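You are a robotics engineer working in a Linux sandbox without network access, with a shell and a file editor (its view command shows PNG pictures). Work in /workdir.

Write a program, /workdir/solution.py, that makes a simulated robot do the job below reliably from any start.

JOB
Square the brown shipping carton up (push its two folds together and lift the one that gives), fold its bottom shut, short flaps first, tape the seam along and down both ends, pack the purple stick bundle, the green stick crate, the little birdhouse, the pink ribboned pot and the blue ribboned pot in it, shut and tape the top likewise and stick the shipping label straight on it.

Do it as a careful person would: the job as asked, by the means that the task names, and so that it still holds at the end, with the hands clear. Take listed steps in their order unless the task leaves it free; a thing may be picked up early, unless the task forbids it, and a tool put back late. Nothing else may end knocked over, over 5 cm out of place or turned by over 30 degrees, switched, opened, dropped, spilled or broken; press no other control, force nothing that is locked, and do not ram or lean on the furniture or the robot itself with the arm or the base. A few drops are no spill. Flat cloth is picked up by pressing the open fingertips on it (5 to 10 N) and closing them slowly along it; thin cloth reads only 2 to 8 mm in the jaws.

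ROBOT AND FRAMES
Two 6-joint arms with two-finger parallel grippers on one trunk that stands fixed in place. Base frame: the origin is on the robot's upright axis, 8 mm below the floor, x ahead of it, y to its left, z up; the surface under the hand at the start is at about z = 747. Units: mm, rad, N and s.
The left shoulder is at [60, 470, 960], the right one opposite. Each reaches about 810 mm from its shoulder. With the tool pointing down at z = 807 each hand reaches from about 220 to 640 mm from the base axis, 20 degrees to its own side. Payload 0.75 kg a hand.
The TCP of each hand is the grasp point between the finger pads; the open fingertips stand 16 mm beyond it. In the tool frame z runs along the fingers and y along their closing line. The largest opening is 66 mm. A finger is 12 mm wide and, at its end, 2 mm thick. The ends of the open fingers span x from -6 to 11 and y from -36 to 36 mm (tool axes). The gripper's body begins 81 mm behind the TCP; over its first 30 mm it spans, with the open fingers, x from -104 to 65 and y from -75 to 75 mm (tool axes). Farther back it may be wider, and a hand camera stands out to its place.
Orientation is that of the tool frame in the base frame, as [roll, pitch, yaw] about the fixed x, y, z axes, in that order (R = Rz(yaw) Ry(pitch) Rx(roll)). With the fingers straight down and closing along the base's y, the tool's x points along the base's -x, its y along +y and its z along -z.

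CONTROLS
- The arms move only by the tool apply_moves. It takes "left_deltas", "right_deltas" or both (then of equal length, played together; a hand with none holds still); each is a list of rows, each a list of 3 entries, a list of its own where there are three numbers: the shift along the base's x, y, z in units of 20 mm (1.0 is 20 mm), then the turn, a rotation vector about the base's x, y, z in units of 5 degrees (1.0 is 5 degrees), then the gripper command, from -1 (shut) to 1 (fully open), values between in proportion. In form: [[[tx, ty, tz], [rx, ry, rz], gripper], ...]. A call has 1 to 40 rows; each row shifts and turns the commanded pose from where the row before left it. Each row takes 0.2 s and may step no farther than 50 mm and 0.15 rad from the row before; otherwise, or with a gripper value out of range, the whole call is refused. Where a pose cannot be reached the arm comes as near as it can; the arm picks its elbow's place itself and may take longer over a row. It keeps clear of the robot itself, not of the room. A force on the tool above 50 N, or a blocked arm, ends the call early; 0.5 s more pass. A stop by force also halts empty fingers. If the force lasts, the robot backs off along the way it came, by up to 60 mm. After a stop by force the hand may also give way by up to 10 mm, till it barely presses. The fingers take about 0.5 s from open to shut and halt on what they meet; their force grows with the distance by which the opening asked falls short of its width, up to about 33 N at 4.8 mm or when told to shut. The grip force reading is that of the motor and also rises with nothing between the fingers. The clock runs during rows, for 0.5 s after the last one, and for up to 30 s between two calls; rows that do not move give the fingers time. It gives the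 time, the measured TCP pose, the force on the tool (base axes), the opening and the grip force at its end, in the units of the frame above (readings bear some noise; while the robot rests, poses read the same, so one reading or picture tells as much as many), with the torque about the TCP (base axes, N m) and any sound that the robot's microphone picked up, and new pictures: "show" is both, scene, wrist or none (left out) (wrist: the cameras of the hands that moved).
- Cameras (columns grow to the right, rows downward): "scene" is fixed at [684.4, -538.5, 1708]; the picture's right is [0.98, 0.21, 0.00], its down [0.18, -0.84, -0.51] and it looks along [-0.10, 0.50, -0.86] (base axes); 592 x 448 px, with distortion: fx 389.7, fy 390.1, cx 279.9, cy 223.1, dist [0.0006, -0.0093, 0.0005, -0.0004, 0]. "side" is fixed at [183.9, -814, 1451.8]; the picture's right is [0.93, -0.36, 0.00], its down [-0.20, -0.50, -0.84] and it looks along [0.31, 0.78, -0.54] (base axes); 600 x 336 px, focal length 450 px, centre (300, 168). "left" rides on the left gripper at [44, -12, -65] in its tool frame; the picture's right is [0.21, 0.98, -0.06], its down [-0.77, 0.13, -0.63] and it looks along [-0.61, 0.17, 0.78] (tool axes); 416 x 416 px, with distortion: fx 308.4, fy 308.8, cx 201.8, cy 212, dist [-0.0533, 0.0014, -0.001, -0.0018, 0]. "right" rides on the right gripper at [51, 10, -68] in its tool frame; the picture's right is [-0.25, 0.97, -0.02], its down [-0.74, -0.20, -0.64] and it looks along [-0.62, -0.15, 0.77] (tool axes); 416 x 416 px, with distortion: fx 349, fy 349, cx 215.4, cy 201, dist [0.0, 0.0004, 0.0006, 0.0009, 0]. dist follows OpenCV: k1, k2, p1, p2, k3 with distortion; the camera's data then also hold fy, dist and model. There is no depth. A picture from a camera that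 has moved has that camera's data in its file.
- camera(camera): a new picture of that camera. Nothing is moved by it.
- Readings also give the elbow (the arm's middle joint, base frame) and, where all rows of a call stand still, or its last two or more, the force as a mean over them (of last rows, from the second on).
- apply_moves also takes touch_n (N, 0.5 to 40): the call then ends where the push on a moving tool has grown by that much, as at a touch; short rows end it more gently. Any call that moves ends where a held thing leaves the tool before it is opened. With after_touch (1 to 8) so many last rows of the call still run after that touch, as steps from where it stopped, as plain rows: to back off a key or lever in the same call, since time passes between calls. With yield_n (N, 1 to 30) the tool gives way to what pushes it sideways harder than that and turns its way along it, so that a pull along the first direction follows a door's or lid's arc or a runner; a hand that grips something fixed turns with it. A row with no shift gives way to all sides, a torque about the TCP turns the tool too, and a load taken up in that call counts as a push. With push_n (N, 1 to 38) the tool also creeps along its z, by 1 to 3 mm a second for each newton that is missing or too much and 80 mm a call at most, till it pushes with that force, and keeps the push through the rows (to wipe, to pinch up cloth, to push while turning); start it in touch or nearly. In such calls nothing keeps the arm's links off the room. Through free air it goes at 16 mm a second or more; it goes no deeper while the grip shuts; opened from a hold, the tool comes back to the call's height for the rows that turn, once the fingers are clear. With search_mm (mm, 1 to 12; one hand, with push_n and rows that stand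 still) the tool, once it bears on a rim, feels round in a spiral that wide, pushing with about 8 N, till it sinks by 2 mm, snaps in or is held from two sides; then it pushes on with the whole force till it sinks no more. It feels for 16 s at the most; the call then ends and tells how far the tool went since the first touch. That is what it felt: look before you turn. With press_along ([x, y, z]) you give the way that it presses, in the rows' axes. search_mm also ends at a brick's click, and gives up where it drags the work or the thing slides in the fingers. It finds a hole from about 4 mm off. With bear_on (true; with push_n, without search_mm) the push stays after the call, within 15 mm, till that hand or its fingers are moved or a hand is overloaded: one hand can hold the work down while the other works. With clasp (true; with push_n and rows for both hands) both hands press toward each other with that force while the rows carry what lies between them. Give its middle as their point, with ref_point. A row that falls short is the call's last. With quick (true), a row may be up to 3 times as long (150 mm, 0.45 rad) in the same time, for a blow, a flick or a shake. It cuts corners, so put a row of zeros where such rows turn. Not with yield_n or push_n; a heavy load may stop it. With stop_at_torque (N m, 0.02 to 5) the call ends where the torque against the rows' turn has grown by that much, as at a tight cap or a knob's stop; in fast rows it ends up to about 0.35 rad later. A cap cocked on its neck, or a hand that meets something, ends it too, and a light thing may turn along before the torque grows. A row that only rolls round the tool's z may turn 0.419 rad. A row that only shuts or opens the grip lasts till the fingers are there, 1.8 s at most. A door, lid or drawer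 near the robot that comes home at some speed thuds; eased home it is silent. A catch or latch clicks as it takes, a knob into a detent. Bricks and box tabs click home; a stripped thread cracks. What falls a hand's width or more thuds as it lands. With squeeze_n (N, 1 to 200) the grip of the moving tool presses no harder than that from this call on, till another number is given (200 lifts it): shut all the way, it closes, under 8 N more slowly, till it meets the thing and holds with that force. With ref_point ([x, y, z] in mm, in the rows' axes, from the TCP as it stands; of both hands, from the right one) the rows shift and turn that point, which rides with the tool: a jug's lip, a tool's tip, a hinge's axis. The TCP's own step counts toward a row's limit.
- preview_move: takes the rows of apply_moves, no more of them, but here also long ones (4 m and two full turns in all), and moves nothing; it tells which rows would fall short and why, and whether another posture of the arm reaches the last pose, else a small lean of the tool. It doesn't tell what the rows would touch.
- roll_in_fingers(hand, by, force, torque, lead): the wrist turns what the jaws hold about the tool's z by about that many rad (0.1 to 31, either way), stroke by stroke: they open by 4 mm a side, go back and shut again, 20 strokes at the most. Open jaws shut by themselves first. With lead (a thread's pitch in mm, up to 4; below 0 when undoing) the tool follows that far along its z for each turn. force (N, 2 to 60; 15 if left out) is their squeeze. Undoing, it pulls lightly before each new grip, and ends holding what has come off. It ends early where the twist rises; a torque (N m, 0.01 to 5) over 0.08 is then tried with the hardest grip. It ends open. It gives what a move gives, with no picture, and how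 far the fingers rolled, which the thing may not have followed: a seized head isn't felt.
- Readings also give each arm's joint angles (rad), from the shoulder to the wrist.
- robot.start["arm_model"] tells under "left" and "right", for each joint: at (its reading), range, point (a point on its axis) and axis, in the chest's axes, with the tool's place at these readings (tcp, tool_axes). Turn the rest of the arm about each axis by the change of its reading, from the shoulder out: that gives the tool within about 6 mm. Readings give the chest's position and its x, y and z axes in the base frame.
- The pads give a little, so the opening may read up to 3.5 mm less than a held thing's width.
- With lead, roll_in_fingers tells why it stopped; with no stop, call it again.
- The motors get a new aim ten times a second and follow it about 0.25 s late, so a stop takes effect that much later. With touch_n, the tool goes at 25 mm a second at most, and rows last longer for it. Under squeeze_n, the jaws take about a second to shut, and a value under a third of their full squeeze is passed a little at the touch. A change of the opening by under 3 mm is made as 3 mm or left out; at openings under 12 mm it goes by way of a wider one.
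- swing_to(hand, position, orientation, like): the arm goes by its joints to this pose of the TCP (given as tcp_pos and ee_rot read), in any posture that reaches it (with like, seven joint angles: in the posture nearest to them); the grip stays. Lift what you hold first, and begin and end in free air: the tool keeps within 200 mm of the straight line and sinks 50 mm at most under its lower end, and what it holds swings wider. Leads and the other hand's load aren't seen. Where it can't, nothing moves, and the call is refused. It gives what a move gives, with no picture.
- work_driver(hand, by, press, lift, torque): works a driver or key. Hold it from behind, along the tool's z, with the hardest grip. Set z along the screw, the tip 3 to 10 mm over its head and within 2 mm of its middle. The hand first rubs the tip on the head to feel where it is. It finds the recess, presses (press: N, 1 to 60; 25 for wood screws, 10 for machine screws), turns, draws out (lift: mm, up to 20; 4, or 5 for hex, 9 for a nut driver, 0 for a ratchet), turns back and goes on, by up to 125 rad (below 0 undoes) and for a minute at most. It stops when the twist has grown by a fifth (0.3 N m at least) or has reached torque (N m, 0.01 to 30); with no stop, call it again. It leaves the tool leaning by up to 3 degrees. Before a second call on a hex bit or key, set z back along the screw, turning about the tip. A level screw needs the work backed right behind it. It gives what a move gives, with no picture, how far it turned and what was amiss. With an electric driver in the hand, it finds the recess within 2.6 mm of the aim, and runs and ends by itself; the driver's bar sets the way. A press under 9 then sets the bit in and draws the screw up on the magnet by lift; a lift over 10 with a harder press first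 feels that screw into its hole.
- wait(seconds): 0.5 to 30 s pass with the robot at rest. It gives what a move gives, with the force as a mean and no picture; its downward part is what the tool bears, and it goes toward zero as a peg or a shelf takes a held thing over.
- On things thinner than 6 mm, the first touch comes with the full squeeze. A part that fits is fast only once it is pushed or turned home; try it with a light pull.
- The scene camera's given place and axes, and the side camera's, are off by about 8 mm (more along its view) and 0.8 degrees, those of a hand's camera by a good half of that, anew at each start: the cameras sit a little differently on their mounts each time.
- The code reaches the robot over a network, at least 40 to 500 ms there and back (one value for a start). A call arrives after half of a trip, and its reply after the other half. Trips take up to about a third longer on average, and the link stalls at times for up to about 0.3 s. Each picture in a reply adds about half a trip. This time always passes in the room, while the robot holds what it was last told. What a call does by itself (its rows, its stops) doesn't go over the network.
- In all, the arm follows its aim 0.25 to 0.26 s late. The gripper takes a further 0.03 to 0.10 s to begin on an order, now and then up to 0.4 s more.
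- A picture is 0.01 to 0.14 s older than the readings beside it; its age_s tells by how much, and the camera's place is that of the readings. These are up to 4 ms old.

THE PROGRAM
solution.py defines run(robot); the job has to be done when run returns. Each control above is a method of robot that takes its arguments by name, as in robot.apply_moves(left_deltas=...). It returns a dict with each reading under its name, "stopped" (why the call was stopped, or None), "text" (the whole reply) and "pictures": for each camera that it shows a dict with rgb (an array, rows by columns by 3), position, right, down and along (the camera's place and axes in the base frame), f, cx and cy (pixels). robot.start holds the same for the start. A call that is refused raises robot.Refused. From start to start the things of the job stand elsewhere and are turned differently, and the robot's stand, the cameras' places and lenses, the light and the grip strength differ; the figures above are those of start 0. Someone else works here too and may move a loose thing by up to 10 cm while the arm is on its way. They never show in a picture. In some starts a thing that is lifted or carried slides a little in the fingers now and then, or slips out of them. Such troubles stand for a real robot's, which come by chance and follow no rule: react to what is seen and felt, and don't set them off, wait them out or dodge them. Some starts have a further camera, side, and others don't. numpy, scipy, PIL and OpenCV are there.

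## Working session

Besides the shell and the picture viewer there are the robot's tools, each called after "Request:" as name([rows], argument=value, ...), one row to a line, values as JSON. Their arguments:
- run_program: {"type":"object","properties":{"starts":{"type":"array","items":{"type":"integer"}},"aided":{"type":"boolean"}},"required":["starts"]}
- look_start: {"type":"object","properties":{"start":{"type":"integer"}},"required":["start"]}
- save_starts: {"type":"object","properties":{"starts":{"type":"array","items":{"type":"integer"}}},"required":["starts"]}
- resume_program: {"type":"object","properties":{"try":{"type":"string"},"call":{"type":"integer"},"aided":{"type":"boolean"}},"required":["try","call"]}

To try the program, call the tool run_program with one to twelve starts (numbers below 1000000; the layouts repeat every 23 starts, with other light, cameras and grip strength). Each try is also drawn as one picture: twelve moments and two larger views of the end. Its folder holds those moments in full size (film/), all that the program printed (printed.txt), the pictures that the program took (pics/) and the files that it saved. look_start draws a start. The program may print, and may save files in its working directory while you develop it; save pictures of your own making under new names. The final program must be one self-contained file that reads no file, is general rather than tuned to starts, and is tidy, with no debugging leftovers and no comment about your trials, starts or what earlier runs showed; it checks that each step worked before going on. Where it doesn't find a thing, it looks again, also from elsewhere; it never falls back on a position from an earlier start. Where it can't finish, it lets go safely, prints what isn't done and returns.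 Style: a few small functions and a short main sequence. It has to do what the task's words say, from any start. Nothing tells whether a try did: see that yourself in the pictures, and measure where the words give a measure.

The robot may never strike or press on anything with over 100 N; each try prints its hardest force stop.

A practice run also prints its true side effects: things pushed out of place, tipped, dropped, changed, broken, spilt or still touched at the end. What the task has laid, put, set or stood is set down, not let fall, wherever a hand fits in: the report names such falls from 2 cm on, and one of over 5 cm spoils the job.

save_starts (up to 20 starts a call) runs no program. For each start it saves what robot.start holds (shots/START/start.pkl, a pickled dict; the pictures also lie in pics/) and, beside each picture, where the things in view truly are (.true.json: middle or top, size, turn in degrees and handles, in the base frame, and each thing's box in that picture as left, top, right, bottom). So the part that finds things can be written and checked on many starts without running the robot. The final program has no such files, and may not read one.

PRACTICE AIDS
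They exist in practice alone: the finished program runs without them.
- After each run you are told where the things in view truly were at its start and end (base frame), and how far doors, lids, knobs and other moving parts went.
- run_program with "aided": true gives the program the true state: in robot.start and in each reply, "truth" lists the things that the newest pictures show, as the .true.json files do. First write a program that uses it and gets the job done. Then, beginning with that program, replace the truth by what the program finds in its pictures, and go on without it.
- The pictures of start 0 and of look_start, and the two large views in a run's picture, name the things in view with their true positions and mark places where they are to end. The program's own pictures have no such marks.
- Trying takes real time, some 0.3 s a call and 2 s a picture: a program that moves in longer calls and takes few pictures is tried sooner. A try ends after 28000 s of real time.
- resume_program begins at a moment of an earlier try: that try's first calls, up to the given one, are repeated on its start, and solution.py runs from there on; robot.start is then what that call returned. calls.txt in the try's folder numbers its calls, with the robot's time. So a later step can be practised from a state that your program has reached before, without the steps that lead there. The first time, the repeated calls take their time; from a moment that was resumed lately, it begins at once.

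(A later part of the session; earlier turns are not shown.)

```bash
cd /workdir && cat src/c_rig.py src/f_fold.py dev.py
```

```text
# ---------------------------------------------------------------- moving

class Rig:
    """The robot with both arms, moved in true poses."""

    def __init__(self, robot):
        self.robot, self.room = robot, {}
        self.left, self.right = self.arms = Arm("left", robot.start), Arm("right", robot.start)

    def note(self, reply):
        self.reply = reply
        for arm in self.arms:
            arm.read(reply)
        return reply

    def play(self, tracks):
        """Runs lists of (joint angles, opening), one entry a row, for one arm or both."""
        count = len(next(iter(tracks.values())))
        for first in range(0, count, 40):
            rows = {arm.name + "_deltas": [arm.rows_to(*entry) for entry in track[first:first + 40]]
                    for arm, track in tracks.items()}
            stopped = self.note(self.robot.apply_moves(**rows))["stopped"]
            if stopped:
                for arm in tracks:
                    arm.restart()
                return stopped
        return None

    def move(self, ways, speed=130, rate=32):
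        """Leads each arm through its list of steps, poses, joint angles or openings, in time with the other."""
        tracks = {arm: [(arm.aim, arm.grip, arm.force)] for arm in ways}
        for stage in zip(*ways.values()):
            stage = dict(zip(ways, map(Step.of, stage)))
            seconds = max(arm.seconds(tracks[arm][-1], step, speed, rate) for arm, step in stage.items())
            for arm, step in stage.items():
                tracks[arm] += arm.leg(tracks[arm][-1], step, max(1, int(np.ceil(seconds / ROW_SECONDS - 0.01))))
        return self.play(self.smooth(tracks))

    @staticmethod
    def smooth(tracks, most=0.22):
        """Splits the rows in which a joint would turn too far."""
        out = {arm: [] for arm in tracks}
        for k in range(1, len(next(iter(tracks.values())))):
            parts = int(max(np.abs(t[k][0] - t[k - 1][0]).max() for t in tracks.values()) / most) + 1
            for arm, t in tracks.items():
                out[arm] += [(q, *t[k][1:]) for q in np.linspace(t[k - 1][0], t[k][0], parts + 1)[1:]]
        return out

    def go(self, arm, *way, **pace):
        return self.move({arm: way}, **pace)

    def settle(self, *arms, within=1.5):
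        """In free air, trims the commands until the hands are at their aims."""
        for _ in range(4):
            off = [arm for arm in arms if np.linalg.norm(arm.pose.p - arm.goal.p) > within]
            if not off:
                return
            for arm in off:
                arm.correct()
            self.play({arm: [(arm.aim, arm.grip, arm.force)] for arm in off})

    def swing(self, arm, q):
        pose = forward(q)[0] + arm.mount
        self.note(self.robot.swing_to(hand=arm.name, position=pose.p.tolist(),
                                      orientation=Rotation.from_matrix(pose.R).as_euler("xyz").tolist(),
                                      like=np.insert(q * arm.signs, 2, 0).tolist()))
        arm.restart()
        arm.command = pose

    def blocks(self, *without):
        return [block for name, blocks in self.room.items() if name not in without for block in blocks]

    def route(self, arm, q):
        """A posture between the arm's present one and q, raised until the way by it is clear."""
        points = np.vstack([hand_points(arm.grip), arm.cargo])
        options = []
        for lift in (0, 0.15, 0.3, 0.5, 0.7, 0.9):
            vias = [arm.aim + (q - arm.aim) * part - vec(0, lift, 0, 0, 0, 0) for part in (0.2, 0.8)]
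            way = np.vstack([np.linspace(a, b, n)[1:] for a, b, n in zip([arm.aim] + vias, vias + [q], (4, 9, 4))])
            room = clearance(np.vstack([arm.pose_at(k)(points) for k in way[1:-2]]), self.blocks())
            options.append((min(room, 35) - lift, vias))
        return max(options, key=lambda option: option[0])[1] + [q]

    def travel(self, ways):
        """Takes the arms through free air to the first steps of their ways, in postures that suit the rest."""
        goals = {}
        for arm, way in ways.items():
            room, goals[arm] = arm.posture(way)
            if room < -0.12:
                raise Trouble(f"the {arm.name} arm cannot reach its work")
        routes = {arm: [Step(k, Step.of(ways[arm][0]).grip) for k in self.route(arm, q)] for arm, q in goals.items()}
        if self.move(routes, speed=220, rate=55):
            raise Trouble("an arm met something on its way")
        for arm, q in goals.items():
            if np.abs(arm.motors - q).max() > 0.5:
                self.swing(arm, q)
                self.go(arm, q)
        self.settle(*ways)


# ---------------------------------------------------------------- squaring and turning the carton

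def pad(side, opening=OPEN):
    """The end of one finger's pad, in the tool frame."""
    return TIP + Y * side * opening / 2


def by_arm(rig, pairs):
    return dict(zip(rig.arms, zip(*pairs)))


NAIL = vec(8, 0, 16)
FLAT, HELD = (2, 0, 17, 8), (110, 41, 55, 55, 4)
SQUARING = [(40, 0, 17, 8, 9), (60, 1, 18, 8, 6.5), (75, 6, 24, 8, 5), (90, 14, 30, 10, 5), (107, 26, 36, 14, 5),
            (125, 42, 42, 30, 5), (140, 52, 48, 45, 5), HELD]


def squeeze(flat, plan, opened, tipped, left_lean, right_lean, force, gap=0, lifts=(0, 0)):
    """Steps for both hands that push the carton's two folds together while it is opened by so many degrees."""
    *spots, slide = plan
    foot = Y * (slide * (1 - np.cos(np.radians(min(opened, 75)))) / 0.74 - 120) + Z * CARD
    left = foot + turn(X, tipped) @ Y * 240 + X * spots[0]
    right = foot - turn(X, tipped - opened) @ Y * 170 + X * spots[1]
    push = flat.R @ unit(left - right) * force
    return [Step(flat @ placed(NAIL, fold + vec(0, side * gap, lift), turn(X, -side * tilt) @ turn(Z, 90 * side) @ DOWN),
                 16, -side * push) for side, fold, tilt, lift in zip((1, -1), (left, right), (left_lean, right_lean), lifts)]


def break_open(rig, flat, plan, height):
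    """Pushes the folds together and lifts the right one; tells whether the carton gave.

    It gives only if the fingertips bear on the creases themselves, so their heights are taken from the table."""
    def hands(*row):
        return by_arm(rig, [squeeze(flat, plan, *row)])

    def nails():
        return np.array([flat.inv(arm.pose(NAIL)) for arm in rig.arms])

    rig.travel(by_arm(rig, [squeeze(flat, plan, *row) for row in [(*FLAT, 0, 9, (100, 100)), (*FLAT, 0), *SQUARING]]))
    rig.move(hands(*FLAT, 0, 9, (12, 6)), speed=90)
    rig.settle(*rig.arms)
    rig.move({arm: [Step(way[0].to, None, -3 * Z)] for arm, way in hands(*FLAT, 0, 9, (-4, -12)).items()}, speed=25)
    wanted = nails()[:, 2] + (0.3, height)
    lifts = wanted - (CARD, CARD + 6)
    for _ in range(4):
        rig.move(hands(*FLAT, 0, 9, lifts), speed=25)
        rig.move(hands(*FLAT, 3, 0, lifts), speed=25)
        miss = nails()[:, 2] - wanted;log('miss',miss,wanted)
        if np.abs(miss).max() < 0.9:
            break
        lifts -= miss
    rig.move(hands(*FLAT, 8, 0, lifts))
    flat_span = np.linalg.norm(np.diff(nails(), axis=0));log('span',flat_span)
    if flat_span > 398:
        for row in ((5, 12), (8, 18), (15, 16), (27, 12)):
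            rig.move(hands(row[0], *FLAT[1:], row[1], 0, lifts), speed=30);probe(rig,row)
        log('span',np.linalg.norm(np.diff(nails(), axis=0)))
        if 6 < flat_span - np.linalg.norm(np.diff(nails(), axis=0)) < 24:
            return True
    rig.move(hands(*FLAT, 4, 0, lifts), speed=50)
    rig.move(hands(*FLAT, 0, 12, (5, 5)))
    rig.move(hands(*FLAT, 0, 12, (100, 100)))
    return False


def standing_up(flat, plan, place):
    """The way that opens the carton well past square, as it springs back, and stands it on end, bottom up."""
    left, right = (step.to(NAIL) for step in squeeze(flat, plan, *HELD))
    start = Pose((left + right) / 2, flat.R) @ Pose(-X * (plan[0] + plan[1]) / 2)
    first, last = (Pose((*frame.p[:2], flat.p[2] + 260), frame.R) for frame in (start, place))
    frames = [first.toward(last, part) @ Pose(R=turn(Y, 90 * part)) for part in np.linspace(0, 1, 7)]
    frames = [frame @ start.inv @ flat for frame in frames + [place @ Pose(Z * z, turn(Y, 90)) for z in (15, -1, 90)]]
    return ([squeeze(flat, plan, *row) for row in SQUARING] + [squeeze(frame, plan, *HELD) for frame in frames[:-1]]
            + [squeeze(frame, plan, *HELD[:-1], 0, 52) for frame in frames[-2:]])


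def clasp(arm, axle, pitch, force=0, gap=0, spread=34):
    """A step that sets both fingertips of a hand on an end wall, where the frame's y axis pierces it."""
    at = Y * arm.side * (HALF_LENGTH + CARD / 2 + gap)
    R = turn(X, arm.side * pitch) @ axes(-arm.side * Y, -Z)
    return Step(axle @ placed(TIP - X * 6 * np.sign(pitch), at + Z * 6 * np.sign(pitch), R), spread,
                -arm.side * axle.R[:, 1] * force)


def tumble(rig, start, end, roll, pitches, height):
    """Clasps the carton between the hands and rolls it about the axle between them from one frame to the other."""
    def hands(*rows):
        return {arm: [clasp(arm, *row) for row in rows] for arm in rig.arms}

    first, last = (Pose((*frame.p[:2], height), frame.R) for frame in (start, end))
    level = last @ Pose(R=turn(Y, -roll))
    carry = [(first.toward(level, part) @ Pose(R=turn(Y, roll * part)), 0, 9) for part in np.linspace(0, 1, 10)]
    carry = [(first, pitches[0], 9), *carry, (last, pitches[1], 9), (end + Z * 12, pitches[1], 9)]
    rig.travel(hands((start + Z * 90, pitches[0], 0, 45), *carry, (end, pitches[1], 0, 25)))
    rig.move(hands((start, pitches[0], 0, 18)))
    rig.settle(*rig.arms)
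    rig.move(hands((start, pitches[0]), (start, pitches[0], 9)), speed=30);probe(rig,'clasp')
    for row in carry:
        rig.move(hands(row), speed=80, rate=25);probe(rig,'carry')
    rig.move(hands((end + -Z * 2, pitches[1], 9), (end, pitches[1]), (end, pitches[1], 0, 25)), speed=30)
    rig.move(hands((end + Z * 80, pitches[1], 0, 45)))
"""practice helpers: loads src/*.py into one namespace, adds logging and truth"""
import sys,glob,pickle,builtins,time,traceback
for _f in sorted(glob.glob('/workdir/src/*.py')): exec(compile(open(_f).read(),_f,'exec'))
np.set_printoptions(precision=1,suppress=True,linewidth=200)
_log=None
def log(*a):
    global _log
    if _log is None: _log=open('log.txt','w')
    builtins.print(*a,file=_log,flush=True)
DOWN=axes(-Z,-X)
T={}
class Spy:
    def __init__(s,robot): s._r=robot;s.start=robot.start;s.Refused=robot.Refused;s.n=0;s.upd(robot.start);s.last=robot.start
    def upd(s,r):
        for x in r.get('truth') or []: T[x['name'].replace('brown shipping carton ','').replace('brown shipping ','')]=dict(x,n=s.n)
    def __getattr__(s,k):
        def f(**kw):
            r=getattr(s._r,k)(**kw);s.n+=1;s.upd(r)
            if 'clock' in r: s.last=r
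            if r.get('stopped'): log('!! STOP call',s.n,r['stopped'][:400])
            for l in r['text'].split('\n'):
                if any(w in l.lower() for w in('sound','heard','thud','click','micro')): log('  ~',s.n,l[:150])
            if k=='camera': pickle.dump(dict(pic=r['pictures'][kw['camera']],read={a:b for a,b in s.last.items() if a not in('pictures','arm_model','truth')},T=dict(T)),open(f"c{s.n:03d}_{kw['camera']}.pkl",'wb'))
            return r
        return f
def short(k): return ''.join(w[0] for w in k.split())
def state(rig,tag='',*pics):
    for p in pics: rig.robot.camera(camera=p)
    c=T.get('carton',{});n=rig.robot.n
    log('##',n,tag,[int(x) for x in c.get('centre',[])],c.get('yaw'),c.get('tilt'),'' if c.get('n')==n else '?',' '.join(f"{short(k)}={v['now']:.0f}{'' if v['n']==n else '?'}" for k,v in sorted(T.items(),key=lambda kv:kv[0].split()[1:]+kv[0].split()) if 'now' in v))
def rep(rig,tag='',*arms):
    for a in arms or rig.arms:
        log('  ',rig.robot.n,tag,a.name,a.pose.p,'err',a.pose.p-a.goal.p,'dq',np.degrees(a.motors-a.aim),'w',a.width,'F',rig.robot.last[a.name+'_contact_force'])
CAL={(19,'left'):([.4,-.6,0,-1.8,-1,2.2],[-.7,1.2,-4.3]),(19,'right'):([.2,.4,-.7,-.8,1.1,1.],[1.9,0,-1.0]),(5,'left'):([.7,.4,-.3,-2.2,.9,3],[4.3,2.1,1.7]),(5,'right'):([.2,0,.1,-1.5,3.4,-.4],[11.7,3.3,.4]),(3,'left'):([-1.1,.1,.1,3.7,1.7,-1.2],[7.4,-3.1,.4]),(3,'right'):([1,.2,-.1,-3.1,1.1,-1.3],[4.9,2,1.9])}
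def setup(robot,s=None):
    rig=Rig(Spy(robot))
    for a in rig.arms:
        if s is not None: a.offsets=np.radians(CAL[s,a.name][0]);a.shift=vec(*CAL[s,a.name][1])
        if robot.start[a.name+'_grip_force']>15: a.grip=0
    return rig
class FakeRobot:
    """kinematics only"""
    class Refused(Exception): pass
    def __init__(s,n):
        import json
        s.start=pickle.load(open(f'/workdir/shots/{n}/start.pkl','rb'));tr=[]
        for f in sorted(glob.glob(f'/workdir/shots/{n}/pics/*.true.json')):
            d=json.load(open(f));tr+=d if isinstance(d,list) else d['things']
        s.start['truth']=tr;s.fake=True
    def __getattr__(s,k):
        return lambda **kw:dict(s.start,stopped=None,text='',truth=[])
def dry(run,n):
    import os;os.makedirs('/tmp/dry',exist_ok=True);os.chdir('/tmp/dry')
    def note(self,reply):
        self.reply=reply
        for a in self.arms: a.motors=a.aim.copy()
        return reply
    def swing(self,arm,q): arm.motors=q.copy();arm.restart();log('swing',arm.name,np.degrees(q))
    Rig.note=note;Rig.swing=swing
    try: run(FakeRobot(n))
    finally: print(open('log.txt').read())
def qs(rig,tag=''): log('   q',tag,*[np.degrees(a.aim).round() for a in rig.arms])
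def thing(k): 
    t=T[k];log('   T',k,t['n'],t['centre'],t.get('yaw'),t.get('tilt'),t.get('handles',''),t.get('foot_top_z'))
def mark(rig,tag='',**extra):
    n=rig.robot.n;log('== mark',n,tag)
    pickle.dump(dict(arms=[a.__dict__ for a in rig.arms],T=dict(T),extra=extra),open(f'mark{n}.pkl','wb'))
def resume(robot,tr,n):
    d=pickle.load(open(glob.glob(f'/workdir/runs/{tr:03d}_*/mark{n}.pkl')[0],'rb'));T.update(d['T'])
    if isinstance(robot,FakeRobot): robot.start['truth']=[]
    rig=Rig(Spy(robot));rig.robot.n=n;rig.reply=robot.start
    for a,s in zip(rig.arms,d['arms']): a.__dict__.update(s)
    return rig,d['extra']
PROBE=['side']
def probe(rig,tag=''):
    if isinstance(rig.robot._r,FakeRobot): return qs(rig,tag)
    if PROBE:
        state(rig,tag,*PROBE);log('      err',*[(a.pose.p-a.goal.p).round() for a in rig.arms],[a.width for a in rig.arms])
def true_room(rig,zt):
    rig.room['table']=[Block(Pose((500,0,zt-50)),(2000,2000,100))];rig.room['stand']=[Block(Pose((0,0,735)),(360,1400,200))]
    for k,t in T.items():
        if k.split()[-1] in('bundle','crate','birdhouse','pot'): rig.room[k]=[Block(Pose(t['centre'],turn(Z,t['yaw'])),t['size'],24 if 'pot' in k else 0)]
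def true_box(rig,guess,flipped=False,lying=False):
    """the carton from the truth"""
    if isinstance(rig.robot._r,FakeRobot): b=guess
    else:
        rig.robot.camera(camera='scene');rig.robot.camera(camera='side');n=rig.robot.n
        names=['back wall','left wall','carton','right wall'];fl=['back','left','front','right']
        if flipped: names[0],names[2]=names[2],names[0];fl[0],fl[2]=fl[2],fl[0]
        w=max((k for k in names if k!='carton' and k in T),key=lambda k:T[k]['n']);sh=(T[w]['now']-90)*(1 if w=='back wall' else -1)*(-1 if flipped else 1)
        ang=lambda e:[T.get(f'{f} {e} flap',{}).get('now',0) for f in fl]
        up,lo=(ang('top'),ang('bottom')) if flipped else (ang('bottom'),ang('top'))
        mk=lambda p:Carton(Pose(guess.pose.p+vec(p[0],p[1],0),turn(Z,p[2])@guess.pose.R),sh,up,lo)
        def res(p):
            b=mk(p);r=[b.wall(i).p-T[k]['centre'] for i,k in enumerate(names) if k in T and T[k]['n']>=n-1]
            for e,nm in((1,'top' if flipped else 'bottom'),(-1,'bottom' if flipped else 'top')):
                r+=[b.flap(i,0,e).p-T[k]['pivot'] for i,k in enumerate(f'{f} {nm} flap' for f in fl) if k in T and T[k]['n']>=n-1]
            return np.ravel(r)
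        r=least_squares(res,[0.1,0.1,0.1]);b=mk(r.x);log('   box moved',r.x,'res',np.abs(r.fun).max().round(1),'yaw',round(b.pose.yaw),b.pose.p,'shear',round(sh),b.upper)
    rig.room['carton']=b.panels();return b
```

```bash
cd /workdir && cat ex1.py && cat solution.py && cat show.sh last.sh mont.py zoom.py cam.py an11.py an12.py
```

```text
from dev import *
TIP=vec(0,0,16);HOOK=vec(0,-33,16);LHOOK=vec(0,33,16)
def lean(side,deg): return turn(X,-side*deg)@DOWN
def both(rig,w,**k): return rig.move({rig.left:[a for a,b in w],rig.right:[b for a,b in w]},**k)
def square(rig,F,K,hr=8.5):
    L,R=rig.arms
    pl=F@placed(TIP,vec(0,129,0),lean(1,27));pr=F@placed(HOOK,vec(0,-299,0),lean(-1,19))
    rig.swing(L,L.solve(pl+Z*200,L.aim));rig.swing(R,R.solve(pr+Z*200,R.aim));rig.go(L,0)
    rig.move({L:[pl+Z*60,pl+Z*25],R:[pr+Z*60,pr+Z*25]});rig.settle(L,R)
    rig.move({L:[pl],R:[pr+-Z*3]},speed=30);rep(rig,'table')
    dl,dr=L.pose.p[2]-pl.p[2],R.pose.p[2]-pr.p[2];log('tip offsets',dl,dr)
    L.shift[2]-=dl;R.shift[2]-=dr
    rig.move({L:[pl+Z*15,pl+Z*2],R:[pr+Z*20,pr+Z*hr]},speed=30);rig.settle(L,R,within=.8);rep(rig,'ready')
    shift=(F.inv@K).p[1]
    def at(d,th,ll,lr,ph=0):
        t=np.radians(th);s=shift*(1-np.cos(t));p=np.radians(ph);s+=120*(1-np.cos(p))
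        return F@placed(TIP,vec(0,-111-d+s+240*np.cos(p),2+min(th,30)*.12+240*np.sin(p)),lean(1,ll)),F@placed(HOOK,vec(0,-128+d+s-171*np.cos(t),hr-6+171*np.sin(t)),lean(-1,lr))
    both(rig,[at(*a) for a in((16,2,27,19),(22,5,27,19),(24,9,27,19),(24,14,27,19))],speed=40);state(rig,'14','side')
    both(rig,[at(*a) for a in((22,22,27,19),(20,40,27,19),(17,60,30,19),(14,75,38,22),(12,90,45,26),(12,90,50,38,17),(12,90,55,50,35))],speed=40);state(rig,'over','side');rep(rig)
    both(rig,[at(*a) for a in((12,90,50,38,17),(9,90,45,26))],speed=40);state(rig,'squared','side');rep(rig)
def stand(rig,K,S):
    L,R=rig.arms
    rig.go(R,K@placed(HOOK,vec(0,-122,167),lean(-1,0)),speed=40);state(rig,'corner','side');rep(rig)
    left=lambda y,l=90,g=0:placed(LHOOK,vec(0,y,52),turn(Z,g)@lean(1,l))
    right=lambda y,g=0:placed(TIP,vec(0,-y,52),turn(Z,-g)@lean(-1,90))
    M=K+Z*88.5
    rig.go(L,K@placed(TIP,vec(0,145,25),lean(1,45)),K@placed(TIP,vec(0,150,150),lean(1,45)),K@placed(TIP,vec(0,150,200),lean(1,35)),66,M@left(131,27)+Z*25);state(rig,'left away','side')
    rig.go(L,M@left(129,27),speed=40);rep(rig)
    rig.go(R,R.goal+Z*30,M@right(150)+Z*50,50,M@right(145));state(rig,'right away','side')
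    rig.go(R,M@right(124),speed=40);both(rig,[(M@left(114,40),M@right(112))],speed=40);state(rig,'clasp','side');rep(rig)
    rig.go(L,M@left(114,65),M@left(114));state(rig,'clasp2','side');rep(rig);qs(rig)
    up=M+Z*140;top=S@Pose((0,0,228),turn(Y,90))
    way=[(up,0)]+[(up.toward(top,k/9),30*k/9) for k in range(1,10)]+[(S@Pose((0,0,137),turn(Y,90)),30)]
    mark(rig,'clasped')
    for m,g in way: both(rig,[(m@left(114,90,g),m@right(112,g))],speed=70,rate=25);state(rig,g,'side');rep(rig)
    state(rig,'stood','side','scene');rep(rig);qs(rig)
    m=way[-1][0]
    for y in(124,135,150):
        both(rig,[(m@left(y,90,30),m@right(y,30))],speed=30);state(rig,f'rel {y}','side')
    both(rig,[(L.goal+Z*200,R.goal+Z*200)]);state(rig,'free','side','scene')
    mark(rig,'free')
def boxframe(z):
    c=T['carton'];R=turn(Z,(c['yaw']+180)%180-90);f=vec(*c['centre'])
    s=np.sign((vec(*T['back wall']['centre'])-f)@R[:,0])
    return Pose((*(f+R[:,0]*86.5*s)[:2],z),R)
NOSE=vec(140,-50,0)
def grasp(dip): return placed(TIP,vec(-37,-17,-8),turn(Y,dip-90)@DOWN)
def work(H,B,v,h,tilt=0,f=(0,0),u=0): return Step(B@placed(NOSE,vec(u,v,h),turn(X,-tilt)@axes(-X,x=-Z))@H,None,B.R@vec(0,*f))
def truedip(rig):
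    g=T['red tape gun'];P=rig.right.pose.inv
    r=least_squares(lambda p:np.r_[((Pose(p[2:])@grasp(p[0]).inv@Pose((-37,-17,0),turn(Z,p[1]))@Pose((37,17,0)))([[0,0,0],[-93,-17,0]])-P([g['centre'],g['handles'][0]])).ravel(),p[2:]*.02],[50,0,0,0,0]);log('   dip,roll,shift',r.x,g['n'])
    return r.x[0]
def getgun(rig,dip=50):
    R=rig.right;g=T['red tape gun'];G=Pose(g['centre'],turn(Z,g['yaw']));H=grasp(dip)
    rig.go(R,Step(max(R.postures(G@H+Z*200),key=joint_margin),50))
    rig.go(R,G@H+Z*50);state(rig,'look','right');g=T['red tape gun'];G=Pose(g['centre'],turn(Z,g['yaw']));rig.go(R,G@H+Z*40);rig.settle(R);rig.go(R,G@H,speed=50);rig.settle(R);rig.go(R,0,0,0);rep(rig,'grasp',R);state(rig,'grasp','right');truedip(rig);qs(rig)
    R.load=(.3,H.inv((10,0,0)));R.contact=H.inv(NOSE);rig.go(R,G@H+Z*250);qs(rig);state(rig,'lifted','right');truedip(rig)
    return G
def look(rig,arm,at,frm,tag='look'):
    p=pickle.load(open('/workdir/shots/19/start.pkl','rb'));a=Arm(arm.name,p);p=p['pictures'][arm.name]
    mount=a.told.inv@Pose(p['position'],np.array([p['right'],p['down'],p['along']]).T)
    qs_=[q for r in range(0,360,30) for q in arm.postures(Pose(frm,axes(at-frm,x=vec(1,.1,.2))@turn(Z,r))@mount.inv) if joint_margin(q)>.1 and arm.pose_at(q).R[2,0]<0]
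    rig.go(arm,min(qs_,key=lambda q:abs(q-arm.aim).sum()));state(rig,tag,arm.name)
def putgun(rig,G,H):
    R=rig.right;rig.go(R,max(R.postures(G@H+Z*200),key=joint_margin),G@H+Z*12,66,66,G@H+Z*200);R.load=NO_LOAD
import sys; sys.path.insert(0,'/workdir')
from dev import *
def run(robot):
    rig=setup(robot,19);L,R=rig.arms;c=T['carton'];zt=c['foot_top_z'][0];F=Pose((*c['centre'][:2],zt),turn(Z,c['yaw']+90));true_room(rig,zt)
    if not break_open(rig,F,(-20,-20,-85),7): return
    for p in standing_up(F,(-20,-20,-85),Pose((405,-10,zt+136),turn(Z,0))): rig.move(by_arm(rig,[p]),speed=70,rate=25);probe(rig)
    b=true_box(rig,Carton(Pose((405,-10,zt+136),turn(Z,-32))));mark(rig,b=b,zt=zt)
if __name__=='__main__': dry(run,19)
d=${D:-$(sh last.sh)}; sed 's/[bflr][bt]f=-\?0?\? //g; s/ dq \[[^]]*\]//; s/\. / /g; s/\.\]/]/g; s/  */ /g' $d/log.txt | tr '\n' '@' | sed 's/@ err/ err/g' | tr '@' '\n' | cut -c1-190; cp $d/film.png tmp/m.png
ls -td /workdir/runs/*/ | head -1
import sys,cv2,numpy as np
def mont(files,cols,out,scale=1.0,label=True):
    ims=[]
    for f in files:
        im=cv2.imread(f) if isinstance(f,str) else f
        im=cv2.resize(im,None,fx=scale,fy=scale,interpolation=cv2.INTER_CUBIC if scale>1 else cv2.INTER_AREA)
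        if label and isinstance(f,str): cv2.putText(im,f[-28:],(3,12),0,0.4,(0,255,255),1)
        ims.append(im)
    h=max(i.shape[0] for i in ims);w=max(i.shape[1] for i in ims)
    rows=(len(ims)+cols-1)//cols
    M=np.zeros((rows*h,cols*w,3),np.uint8)
    for k,i in enumerate(ims): M[k//cols*h:k//cols*h+i.shape[0],k%cols*w:k%cols*w+i.shape[1]]=i
    cv2.imwrite(out,M)
if __name__=='__main__':
    mont(sys.argv[4:],int(sys.argv[2]),sys.argv[1],float(sys.argv[3]))
"""zoom.py cam radius x y z [calls...]: crops of the newest try about a point"""
import sys,glob,pickle,subprocess,os,numpy as np,cv2
from cam import project
d=os.environ.get('D') or subprocess.getoutput('sh last.sh');cam=sys.argv[1];r=float(sys.argv[2]);P=np.array(sys.argv[3:6],float);out=[]
for c in cam.split(','):
  for f in sorted(glob.glob(d+f'/c*_{c}.pkl'),key=lambda f:int(f.split('/c')[-1].split('_')[0])):
    n=f.split('/c')[-1].split('_')[0]
    if sys.argv[6:] and str(int(n)) not in sys.argv[6:]: continue
    p=pickle.load(open(f,'rb'))['pic'];u,v=project(p,P);s=200/(r*p['f']/np.linalg.norm(P-p['position']))
    im=cv2.warpAffine(p['rgb'][...,::-1],np.array([[s,0,200-s*u],[0,s,200-s*v]]),(400,400),flags=cv2.INTER_CUBIC);cv2.putText(im,n,(3,14),0,.5,(0,255,255));out.append(im)
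k=min(4,len(out));out+=[out[0]*0]*(-len(out)%k)
cv2.imwrite('tmp/m.png',np.vstack([np.hstack(out[i:i+k]) for i in range(0,len(out),k)]))
import numpy as np,cv2
def project(p,P):
    P=np.asarray(P,float);d=P-np.asarray(p['position'])
    z=d@np.asarray(p['along']);x=d@np.asarray(p['right'])/z;y=d@np.asarray(p['down'])/z
    if 'dist' in p:
        k1,k2,p1,p2,k3=p['dist'];r=x*x+y*y;s=1+k1*r+k2*r*r+k3*r**3
        x,y=x*s+2*p1*x*y+p2*(r+2*x*x),y*s+p1*(r+2*y*y)+2*p2*x*y
    return np.stack([p['cx']+p['f']*x,p['cy']+p.get('fy',p['f'])*y],-1)
def ortho(p,z,x0=100,x1=1000,y0=-700,y1=600,res=2):
    X,Y=np.meshgrid(np.arange(x1,x0,-res),np.arange(y1,y0,-res),indexing='ij')
    uv=project(p,np.stack([X,Y,np.full(X.shape,z)],-1)).astype(np.float32)
    return cv2.remap(p['rgb'],uv[...,0],uv[...,1],cv2.INTER_LINEAR)
import pickle,json,glob,sys,numpy as np,cv2
from cam import *
out=[]
for s in map(int,sys.argv[1:]):
    st=pickle.load(open(f'shots/{s}/start.pkl','rb'));T={}
    for f in glob.glob(f'shots/{s}/pics/*.true.json'):
        d=json.load(open(f))
        for t in (d if isinstance(d,list) else d['things']): T[t['name']]=t
    z=[t['foot_top_z'][0] for k,t in T.items() if 'foot_top_z' in t and 'label' not in k][0]
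    im=ortho(st['pictures']['scene'],z,100,850,-550,500,2.6)[...,::-1].copy()
    px=lambda x,y:(int((500-y)/2.6),int((850-x)/2.6))
    cv2.circle(im,px(400,-50),int(147/2.6),(0,255,0));cv2.putText(im,str(s)+(' side' if 'side' in st['pictures'] else ''),(3,14),0,.5,(0,255,255))
    out.append(im)
out+=[out[0]*0]*(-len(out)%4)
cv2.imwrite('tmp/m.png',np.vstack([np.hstack(out[i:i+4]) for i in range(0,len(out),4)]))
from dev import *
import json
def truth(s):
    T={}
    for f in glob.glob(f'/workdir/shots/{s}/pics/*.true.json'):
        d=json.load(open(f))
        for t in (d if isinstance(d,list) else d['things']): T[t['name'].replace('brown shipping carton ','').replace('brown shipping ','')]=t
    return T
def blocks(T):
    out={}
    for k,t in T.items():
        if k.split()[-1] in('bundle','crate','birdhouse','pot'): out[k]=Block(Pose(t['centre'],turn(Z,t['yaw'])),t['size'],24 if 'pot' in k else 0)
    if 'red tape gun' in T:
        g=T['red tape gun'];G=Pose(g['centre'],turn(Z,g['yaw']))
        out['roll']=Block(G@Pose((30,7,0)),(110,110,56),55);out['handle']=Block(G@Pose((-93,-17,0)),(120,24,34));out['nose']=Block(G@Pose((112,-33,0),turn(Z,-32)),(92,36,56),12)
    return out
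if __name__=='__main__':
  for s in range(23):
    T=truth(s);c=T['carton'];F=Pose((*c['centre'][:2],c['foot_top_z'][0]),turn(Z,c['yaw']+90));b=list(blocks(T).values())
    l=[clearance((F@placed(TIP,vec(a,128,1),turn(X,-8)@DOWN))(hand_points(0)),b) for a in(-38,0,38)]
    r=[clearance((F@placed(vec(0,-33,16),vec(a,-296,3),turn(X,16)@DOWN))(hand_points(66)),b) for a in(-38,0,38)]
    g=T.get('red tape gun',{});lb=T.get('shipping label',{})
    print(s,len(b),F.p,round(F.yaw),'L',np.round(l),'R',np.round(r),'gun',g.get('centre'),g.get('yaw'),'label',lb.get('centre'),lb.get('yaw'),{k[:5]:t['tilt'] for k,t in T.items() if t.get('tilt')})
```

View /workdir/start0/pics/000_scene.png

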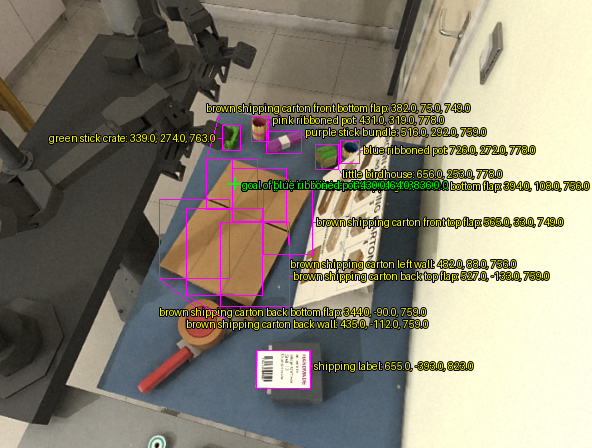

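```bash
cd /workdir && ls runs | tail -20 && ls runs/045_start19 runs/045_start19/pics && cat runs/045_start19/log.txt
```

```text
026_start19
027_start19
028_start19
029_start19
030_start19
031_start19
032_start19
033_start19
034_start19
035_start19
036_start19
037_start19
038_start19
039_start19
040_start19
041_start19
042_start19
043_start19
044_start19
045_start19
runs/045_start19:
c020_side.pkl
c022_side.pkl
c024_side.pkl
c026_side.pkl
c028_side.pkl
c030_side.pkl
c032_side.pkl
c034_side.pkl
c036_side.pkl
c038_side.pkl
c040_side.pkl
c042_side.pkl
c044_side.pkl
c046_side.pkl
c048_side.pkl
c050_side.pkl
c052_side.pkl
c054_side.pkl
c056_side.pkl
c058_side.pkl
c060_side.pkl
c062_side.pkl
c064_side.pkl
c065_scene.pkl
c066_side.pkl
calls.txt
film
film.png
log.txt
mark66.pkl
pics
printed.txt
solution.py

runs/045_start19/pics:
000_left.json
000_left.png
000_right.json
000_right.png
000_scene.json
000_scene.png
000_side.json
000_side.png
023_side.json
023_side.png
025_side.json
025_side.png
028_side.json
028_side.png
030_side.json
030_side.png
032_side.json
032_side.png
034_side.json
034_side.png
037_side.json
037_side.png
039_side.json
039_side.png
041_side.json
041_side.png
043_side.json
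043_side.png
046_side.json
046_side.png
048_side.json
048_side.png
050_side.json
050_side.png
053_side.json
053_side.png
055_side.json
055_side.png
057_side.json
057_side.png
059_side.json
059_side.png
062_side.json
062_side.png
064_side.json
064_side.png
066_side.json
066_side.png
068_side.json
068_side.png
071_side.json
071_side.png
073_side.json
073_side.png
074_scene.json
074_scene.png
075_side.json
075_side.png
miss [2.3 2.9] [3.7 8.3]
miss [-0.2 -2. ] [3.7 8.3]
miss [0.1 1.1] [3.7 8.3]
miss [ 0.8 -0.2] [3.7 8.3]
span 410.675158749465
## 20 (5, 12) [430, 81, 737] -95.0 0  bbf=0 fbf=0 lbf=0 btf=0 ftf=0? ltf=0 bw=176 lw=4
      err [ 3. -1.  3.] [ 1. -1. -1.] [16.2, 16.2]
## 22 (8, 18) [431, 81, 737] -95.0 0  bbf=0 fbf=0 lbf=0 btf=0 ftf=0? ltf=0 bw=173 lw=7
      err [3. 0. 3.] [ 3. -1. -1.] [16.2, 16.2]
## 24 (15, 16) [430, 78, 737] -95.0 0  bbf=0 fbf=0 lbf=0 rbf=-0 btf=0? ftf=0? ltf=0 bw=166 lw=14
      err [2. 1. 2.] [4. 0. 1.] [16.2, 16.2]
## 26 (27, 12) [430, 69, 737] -95.0 0  bbf=0 fbf=0 lbf=0 rbf=-0 btf=0? ftf=0? ltf=0 bw=152 lw=28
      err [4. 1. 2.] [3. 1. 4.] [16.2, 16.2]
span 399.0805598185071
## 28  [425, 52, 737] -95.0 0  bbf=0 fbf=0 lbf=0 rbf=-0 btf=0 ftf=0? ltf=0 bw=137 lw=43
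      err [-0. -1.  1.] [1. 2. 5.] [16.2, 16.2]
## 30  [421, 19, 740] -95.0 1  bbf=0 fbf=0 lbf=0 rbf=-0 btf=0 ftf=0? ltf=0 bw=116 lw=64
      err [-1. -3.  1.] [-0.  3.  4.] [16.2, 16.2]
## 32  [418, -10, 752] -95.0 7  bbf=0 fbf=0 lbf=0 rbf=-0 btf=0 ftf=0? ltf=0 bw=101 lw=79
      err [-2. -4.  3.] [-1.  3.  3.] [16.2, 16.2]
## 34  [418, -11, 769] -96.0 15  bbf=0 fbf=0 lbf=0 rbf=-0 btf=0 ftf=0? ltf=0 bw=86 lw=94
      err [-2. -3.  3.] [-2.  4.  2.] [16.2, 16.2]
## 36  [418, -19, 794] -95.0 27  bbf=0 fbf=0 lbf=0 rbf=-0 btf=0 ftf=0? ltf=0 bw=68 lw=112
      err [-3. -3.  4.] [-0.  6.  3.] [16.2, 16.2]
## 38  [415, -37, 821] -96.0 43  bbf=0 fbf=0 lbf=0 rbf=-0 btf=0? ftf=0? ltf=0 bw=52 lw=128 rw=128
      err [-4. -4.  3.] [-2.  2.  1.] [16.2, 16.5]
## 40  [423, -41, 833] -95.0 53  bbf=0 fbf=0 lbf=0 rbf=-0 btf=0? ftf=0? ltf=0 bw=45 lw=135 rw=135
      err [5. 8. 1.] [  5. -10.  -2.] [16.2, 16.5]
## 42  [415, -35, 817] -96.0 41  bbf=0 fbf=0 lbf=0 rbf=-0 btf=0? ftf=0? ltf=0 bw=67 lw=113 rw=113
      err [-2. -3.  1.] [-3.  3.  5.] [16.2, 16.2]
## 44  [413, -33, 914] -98.0 42  bbf=0 fbf=0 lbf=0 rbf=-0 btf=0? ftf=0? ltf=0 bw=67 lw=113 rw=113
      err [-3. -3.  1.] [-2.  2.  2.] [16.2, 16.2]
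## 46  [388, -20, 913] -111.0 50  bbf=0 fbf=0 lbf=0 rbf=-0 btf=0? ftf=0? ltf=0 bw=67 lw=113 rw=113
      err [-3. -2. -1.] [-2.  2.  3.] [16.2, 16.2]
## 48  [290, 5, 981] -135.0 111  bbf=-2 fbf=0 lbf=-0 rbf=-1 btf=0? ftf=0? ltf=0 rtf=-0 bw=74 lw=106 rw=106?
      err [-2. -3.  0.] [-3.  3.  3.] [16.2, 16.2]
## 50  [289, 13, 1010] -130.0 119  bbf=-2 fbf=-0 lbf=-0 rbf=-0 btf=0? ftf=0? ltf=0 rtf=-0 bw=74 lw=106 rw=106?
      err [-2. -3. -0.] [-2.  3.  4.] [16.2, 16.2]
## 52  [294, 20, 1040] -121.0 127  bbf=-2 fbf=-0 lbf=-0 rbf=-0 btf=0? ftf=0? ltf=0 rtf=-0 bw=74 lw=106 rw=106?
      err [-2. -3. -0.] [-2.  2.  4.] [16.5, 16.2]
## 54  [307, 28, 1066] -110.0 132  bbf=-2 fbf=-0 lbf=-1 rbf=-0 btf=0? ftf=0? ltf=0 rtf=-0 bw=74 lw=106 rw=106?
      err [-1. -3.  1.] [-3.  3.  3.] [16.5, 16.2]
## 56  [325, 37, 1087] -96.0 133  bbf=-2 fbf=-0 lbf=-1 rbf=-0 btf=0? ftf=0? ltf=0 rtf=-0 bw=74 lw=106 rw=106?
      err [-1. -2. -2.] [-3.  4.  4.] [16.5, 16.2]
## 58  [323, 37, 978] -95.0 134  bbf=-2 fbf=-1 lbf=-1 rbf=-0? btf=0? ftf=0? ltf=0 rtf=-0 bw=74 lw=106 rw=106
      err [-1. -2. -0.] [-4.  5.  3.] [16.2, 16.2]
## 60  [330, 38, 972] -92.0 134  bbf=-2 fbf=-1 lbf=0 rbf=0 btf=0? ftf=0? ltf=0 rtf=-0 bw=74 lw=106 rw=106?
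      err [ 1. -2.  4.] [-3.  4.  7.] [15.2, 17.5]
## 62  [329, 36, 893] -92.0 178  bbf=-2? fbf=-0 lbf=-1 rbf=-1 btf=0? ftf=0? ltf=0 rtf=0 bw=74? lw=62 rw=62
      err [-0. -0.  1.] [-2. -0.  3.] [16.2, 16.2]
## 64  [327, 37, 890] -94.0 180  bbf=0 fbf=-0 lbf=-1 rbf=-1? btf=0? ftf=0 ltf=0 rtf=0 bw=74? lw=61 rw=61?
      err [-1.  2.  1.] [-2. -2.  3.] [16.2, 16.2]
   box moved [-56.7   2.   24.1] res 106.0 yaw -8 [348.3  -8.  871. ] shear 29 [ 0.4 -0.9 -0.4 -0.6]
== mark 66 
```

```bash
cd /workdir && for t in 024 030 032; do echo "--- $t"; cat runs/${t}_start19/solution.py | tail -n +3; done; D=runs/030_start19 sh show.sh | grep '##' | cut -c1-120; D=runs/032_start19 sh show.sh | grep '##' | cut -c1-120
```

```text
--- 024
def run(robot):
    rig,_=resume(robot,21,58);L,R=rig.arms;zt=735
    l,r=vec(*T['left wall']['centre']),vec(*T['right wall']['centre']);c=(l+r)/2;B=Pose((*c[:2],zt+137+47),axes(Z,y=l-r))
    def push(side,ang,w,r=72):
        a=np.radians(ang);return B@placed(vec(0,side*w/2,16),vec(0,side*(120-r*np.sin(a)+2*np.cos(a)),r*np.cos(a)+2*np.sin(a)),lean(side,np.interp(ang,[0,20,90,150],[0,0,25,10])))
    pair=lambda a,w:(push(1,a,w),push(-1,a,w))
    both(rig,[(40,40),[p+Z*70 for p in pair(0,4)]]);rig.settle(L,R);both(rig,[pair(0,4),(0,0),(0,0)],speed=50);state(rig,'held','side','scene');qs(rig);rep(rig)
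    both(rig,[pair(a,4) for a in(7,15)],speed=30);state(rig,'15','side','scene');rep(rig)
    both(rig,[(14,14),pair(25,14)],speed=30);state(rig,'25','side','scene');rep(rig)
    last=25
    for top in(45,70,90,110,130,150):
        both(rig,[pair(a,14) for a in np.linspace(last,top,8)],speed=50);state(rig,f'to {top}','side','scene');rep(rig)
        last=top-40
        both(rig,[(30,30)]+[pair(a,30) for a in np.linspace(top,last,6)],speed=50);state(rig,f'back','side','scene');mark(rig,B=B)
        both(rig,[(14,14)])
if __name__=='__main__': dry(run,19)
--- 030
def run(robot):
    rig,e=resume(robot,25,104);L,R=rig.arms;B=boxframe(735+187.5);log(B.p,B.yaw,e['B'].p)
    across=turn(X,22)@turn(Z,-90)@DOWN   # tool y = +X
    def strad(tau,w,h=-8,s=38): return B@placed(vec(0,-w/2,16),vec(87-s,-66,h),turn(Y,-tau)@across)
    hold=B@placed(TIP,vec(0,60,-8),lean(1,22))
    s0=strad(17,66,-8,36)
    rig.move({L:[0,hold+Z*80],R:[66,strad(15,66,95,32)+vec(0,-45,0)]});rig.settle(L,R);qs(rig)
    both(rig,[(hold,s0)],speed=60);state(rig,'down','side','scene');rep(rig);qs(rig)
    mark(rig,'down',B=B)
    for tau,w,s in((30,60,40),(40,54,44),(45,46,48),(45,38,48),(45,30,48),(45,24,48)):
        rig.play({R:[(q,w) for q,_ in R.leg(R.aim,w,strad(tau,w,-8,s),3)]});state(rig,f'{tau} {w}','side','scene');rep(rig,'',R)
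    mark(rig,'caught',B=B)
    B=boxframe(B.p[2])
    def long(sgn,ang,R,v,r=68,pt=TIP,d=2):
        a=np.radians(ang);return B@placed(pt,vec(sgn*(87-r*np.sin(a)+d*np.cos(a)),v,r*np.cos(a)+d*np.sin(a)),R)
    la=lean(1,25)
    rig.go(L,hold+vec(-10,40,100));state(rig,'left off','side','scene')
    rig.go(L,long(1,30,la,60)+Z*45,long(1,30,la,60),long(1,50,la,60),speed=80);state(rig,'left on','side','scene')
    rig.go(R,45,R.goal@Pose((0,0,-110)));state(rig,'right off','side','scene')
    rig.go(L,*[long(1,a,la,60) for a in(60,70,80,90,98)],speed=60);state(rig,'back shut','side','scene');rep(rig)
    mark(rig,'back shut',B=B)
if __name__=='__main__': dry(run,19)
--- 032
def run(robot):
    rig,e=resume(robot,30,142);L,R=rig.arms
    rig.go(L,L.goal+vec(30,20,70),L.goal+vec(0,60,130));state(rig,'free','side','scene');B=boxframe(735+187.5)
    def long(side,ang,f=0,r=62,d=2):
        sgn=-side;a=np.radians(ang)
        return Step(B@placed(TIP,vec(sgn*(87-r*np.sin(a)+d*np.cos(a)),side*10,r*np.cos(a)+d*np.sin(a)),turn(X,-side*38)@turn(Z,side*90)@DOWN),0,B.R@vec(-sgn*np.cos(a),0,-np.sin(a))*f)
    both(rig,[(0,0),(long(1,-20).to+vec(0,50,50),long(-1,25).to+vec(0,-50,50)),(long(1,-20),long(-1,25))]);qs(rig)
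    for a in(45,60,75,90):
        rig.go(R,long(-1,a,(a-45)/4),speed=50);state(rig,a,'side','scene');rep(rig,'',R)
    for a in(0,20,40,60,75,90):
        rig.go(L,long(1,a,min(a/3,5+a/15)),speed=50);state(rig,a,'side','scene');rep(rig,'',L)
    rep(rig);mark(rig,'both down')
    B=boxframe(B.p[2]);tip=B.inv(L.goal(TIP));log(tip)
    def span(w,tilt,f): return Step(B@placed(vec(0,w/2,16),tip,turn(Y,-tilt)@turn(X,-38)@turn(Z,90)@DOWN),w,-Z*f)
    rig.go(L,span(0,15,11),span(20,15.1,11),span(40,15,11),span(66,15,11));state(rig,'open','side','scene')
    rig.go(R,Step(R.goal+vec(0,-30,0),force=-Z*8))
    rig.go(L,span(66,0,26));state(rig,'span','side','scene');rep(rig)
    rig.go(R,R.goal+vec(0,-60,80));state(rig,'held','side','scene');rep(rig);mark(rig,'held')
if __name__=='__main__': dry(run,19)
## 112 down [329, 10, 872] -83.0 90 bbf=-1 fbf=-2 lbf=93 rbf=93 btf=1 bw=92 lw=88 rw=88
## 115 30 60 [327, 10, 872] -84.0 90 bbf=8 fbf=-2 lbf=94 rbf=93 btf=1? bw=92 lw=88 rw=88
## 118 40 54 [318, 13, 872] -89.0 90 bbf=12 fbf=-1 lbf=94 rbf=90 btf=1? bw=90 lw=90 rw=90
## 121 45 46 [311, 20, 872] -95.0 90 bbf=14 fbf=-1 lbf=94 rbf=85 btf=1? bw=88 lw=92 rw=92
## 124 45 38 [309, 22, 872] -96.0 90 bbf=16 fbf=-1 lbf=94 rbf=81 btf=1? bw=88 lw=92 rw=92
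## 127 45 30 [308, 23, 872] -97.0 90 bbf=19 fbf=-1 lbf=94 rbf=77 btf=1? bw=88 lw=92 rw=92
## 130 45 24 [307, 25, 872] -98.0 90 bbf=25 fbf=-1 lbf=94 rbf=79 btf=1? bw=88 lw=92 rw=92
## 133 left off [306, 26, 872] -98.0 90 bbf=24 fbf=-1 lbf=88 rbf=79 bw=88 lw=92 rw=92
## 136 left on [297, 7, 872] -91.0 90 bbf=24 fbf=-1 lbf=88 rbf=80 bw=88 lw=92 rw=92
## 139 right off [292, 10, 872] -92.0 90 bbf=24 fbf=-1 lbf=88 rbf=79 bw=88 lw=92 rw=92
## 142 back shut [326, 10, 872] -92.0 90 bbf=84 fbf=-1 lbf=90 rbf=89 bw=88 lw=92 rw=92
## 145 free [327, 28, 872] -91.0 90 bbf=38 fbf=-1 lbf=88 rbf=84 bw=89 lw=91 rw=91
## 149 45 [319, 30, 872] -92.0 90 bbf=38 fbf=-1 lbf=88 rbf=84 btf=1 bw=89 lw=91 rw=91
## 152 60 [318, 30, 872] -92.0 90 bbf=57 fbf=-1 lbf=89 rbf=87 btf=1 bw=89 lw=91 rw=91
## 155 75 [317, 30, 872] -92.0 90 bbf=75 lbf=89 rbf=88 bw=89 lw=91 rw=91
## 158 90 [317, 30, 872] -92.0 90 bbf=90 lbf=90 rbf=90 bw=89 lw=91 rw=91
## 161 0 [318, 30, 872] -92.0 90 bbf=90 fbf=8 lbf=90 rbf=90 btf=1 bw=89 lw=91 rw=91
## 164 20 [324, 35, 872] -95.0 90 bbf=90 fbf=22 lbf=90 rbf=90 btf=1 bw=90 lw=90 rw=90
## 167 40 [328, 34, 872] -97.0 90 bbf=90 fbf=30 lbf=90 rbf=90 btf=1 bw=89 lw=91 rw=91
## 170 60 [335, 35, 872] -101.0 90 bbf=90 fbf=34 lbf=90 rbf=90 btf=2 bw=88 lw=92 rw=92
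## 173 75 [339, 34, 872] -102.0 90 bbf=90 fbf=34 lbf=90 rbf=90 btf=3 bw=88 lw=92 rw=92
## 176 90 [343, 32, 872] -103.0 90 bbf=90 fbf=34 lbf=90 rbf=90 btf=4 bw=88 lw=92 rw=92
## 179 open [352, 41, 872] -109.0 90 bbf=90 fbf=82 lbf=90 rbf=90 btf=4 ftf=-4 bw=88 lw=92 rw=92
## 183 span [355, 42, 872] -112.0 90 bbf=90 fbf=90 lbf=90 rbf=90 btf=1 ftf=-1 bw=92 lw=88 rw=88
## 186 held [359, 43, 872] -113.0 90 bbf=88 fbf=90 lbf=90 rbf=90 btf=1? ftf=-1 bw=92 lw=88 rw=88
```

```bash
cd /workdir && ls runs/044_start19/mark* ; tail -n +3 runs/044_start19/solution.py; tail -5 runs/044_start19/log.txt; for t in 037 038 039; do echo "--- $t"; cat runs/${t}_start19/solution.py | tail -n +3; done
```

```text
runs/044_start19/mark49.pkl
runs/044_start19/mark89.pkl
def run(robot):
    rig=setup(robot,19);L,R=rig.arms;c=T['carton'];zt=c['foot_top_z'][0];F=Pose((*c['centre'][:2],zt),turn(Z,c['yaw']+90));true_room(rig,zt)
    if not break_open(rig,F,(0,0,-85),7): return
    square_up(rig,F,(0,0,-85));mark(rig)
    b=true_box(rig,Carton(F@Pose((0,-100,87),turn(Y,-90)),12))
    goal=Pose((405,-20,zt+136),turn(Z,15))
    A=Pose((0,0,25),turn(Y,90))
    tumble(rig,b.pose@A,goal@A,90,(30,0),zt+260);b=true_box(rig,Carton(goal));mark(rig,b=b,zt=zt)
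if __name__=='__main__': dry(run,19)
      err [-4. -4.  3.] [-10.   7.   3.] [34.3, 34.3]
## 85 carry [429, 104, 737] -107.0 0  bbf=1 fbf=1 lbf=0 rbf=1 btf=0 ftf=0? ltf=0 bw=131 lw=49 rw=112?
      err [-4. -4.  2.] [-10.   7.   2.] [34.0, 34.3]
   box moved [-17.3  81.5 -52.6] res 184.5 yaw -38 [387.7  61.5 871. ] shear 46 [1.3 0.2 1.1 1. ]
== mark 89 
--- 037
def run(robot):
    rig,e=resume(robot,32,186);L,R=rig.arms
    G=getgun(rig);B=boxframe(735+189);H=grasp(45)
    w=work(H,B,-175,-45,-30);log(np.degrees(R.postures(w.to)))
    rig.go(R,max(R.postures(w.to+Z*60),key=joint_margin));qs(rig)
    rig.go(R,w);state(rig,'','side','scene','right');d=truedip(rig)
    if not isinstance(robot,FakeRobot): H=grasp(d)
    rig.go(R,work(H,B,-150,-45,-30));rig.settle(R);mark(rig,'ready',G=G,H=H)
    for v,h,t,f in((-135,-45,-30,(7,0)),(-135,-25,-30,(7,0)),(-135,0,-30,(6,0)),(-131,14,-30,(3,-3)),(-115,24,-20,(0,0)),(-105,13,-10,(0,-8)),(-70,13,-10,(0,-10)),(-30,13,-10,(0,-10)),(-40,50,-20,(0,0))):
        rig.go(R,work(H,B,v,h,t,f),speed=30);rep(rig,f'{v} {h}',R);state(rig,'','scene','right');truedip(rig);mark(rig,G=G,H=H)
    state(rig,'','left');qs(rig);log(list(T)[19:])
if __name__=='__main__': dry(run,19)
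--- 038
def run(robot):
    rig,e=resume(robot,37,220);L,R=rig.arms;G,H=e['G'],e['H'];B=boxframe(735+189)
    for v,h,t,f in((-100,22,-10,(0,0)),(-100,13,0,(0,-6)),(-90,13,0,(0,-8)),(-70,13,0,(0,-8)),(-50,13,0,(0,-8)),(-30,13,0,(0,-8)),(-30,20,0,(0,0)),(-30,35,0,(0,0)),(-30,60,-10,(0,0))):
        rig.go(R,work(H,B,v,h,t,f),speed=30);rep(rig,f'{v} {h}',R);state(rig,'','scene','left');truedip(rig);mark(rig,G=G,H=H)
    putgun(rig,G,H);look(rig,R,B((0,-110,-10)),B((-30,-230,100)))
if __name__=='__main__': dry(run,19)
--- 039
def run(robot):
    rig,e=resume(robot,38,235);L,R=rig.arms;G,H=e['G'],e['H'];B=boxframe(735+189)
    for v,h,t,f in((-50,20,0,(0,0)),(-50,35,-3,(0,0)),(-55,60,-10,(0,0)),(-75,100,-15,(0,0))):
        rig.go(R,work(H,B,v,h,t,f),speed=30);rep(rig,f'{v} {h}',R);state(rig,'','scene','side')
    putgun(rig,G,H);look(rig,R,B((0,-110,-10)),B((-30,-230,100)))
    qs(rig);look(rig,R,B((0,-80,0)),B((-30,-190,140)));qs(rig)
    mark(rig,G=G,H=H)
    rig.go(L,Step(L.goal+Z*2),L.goal+Z*60,speed=30);state(rig,'left off','right','scene')
if __name__=='__main__': dry(run,19)
```

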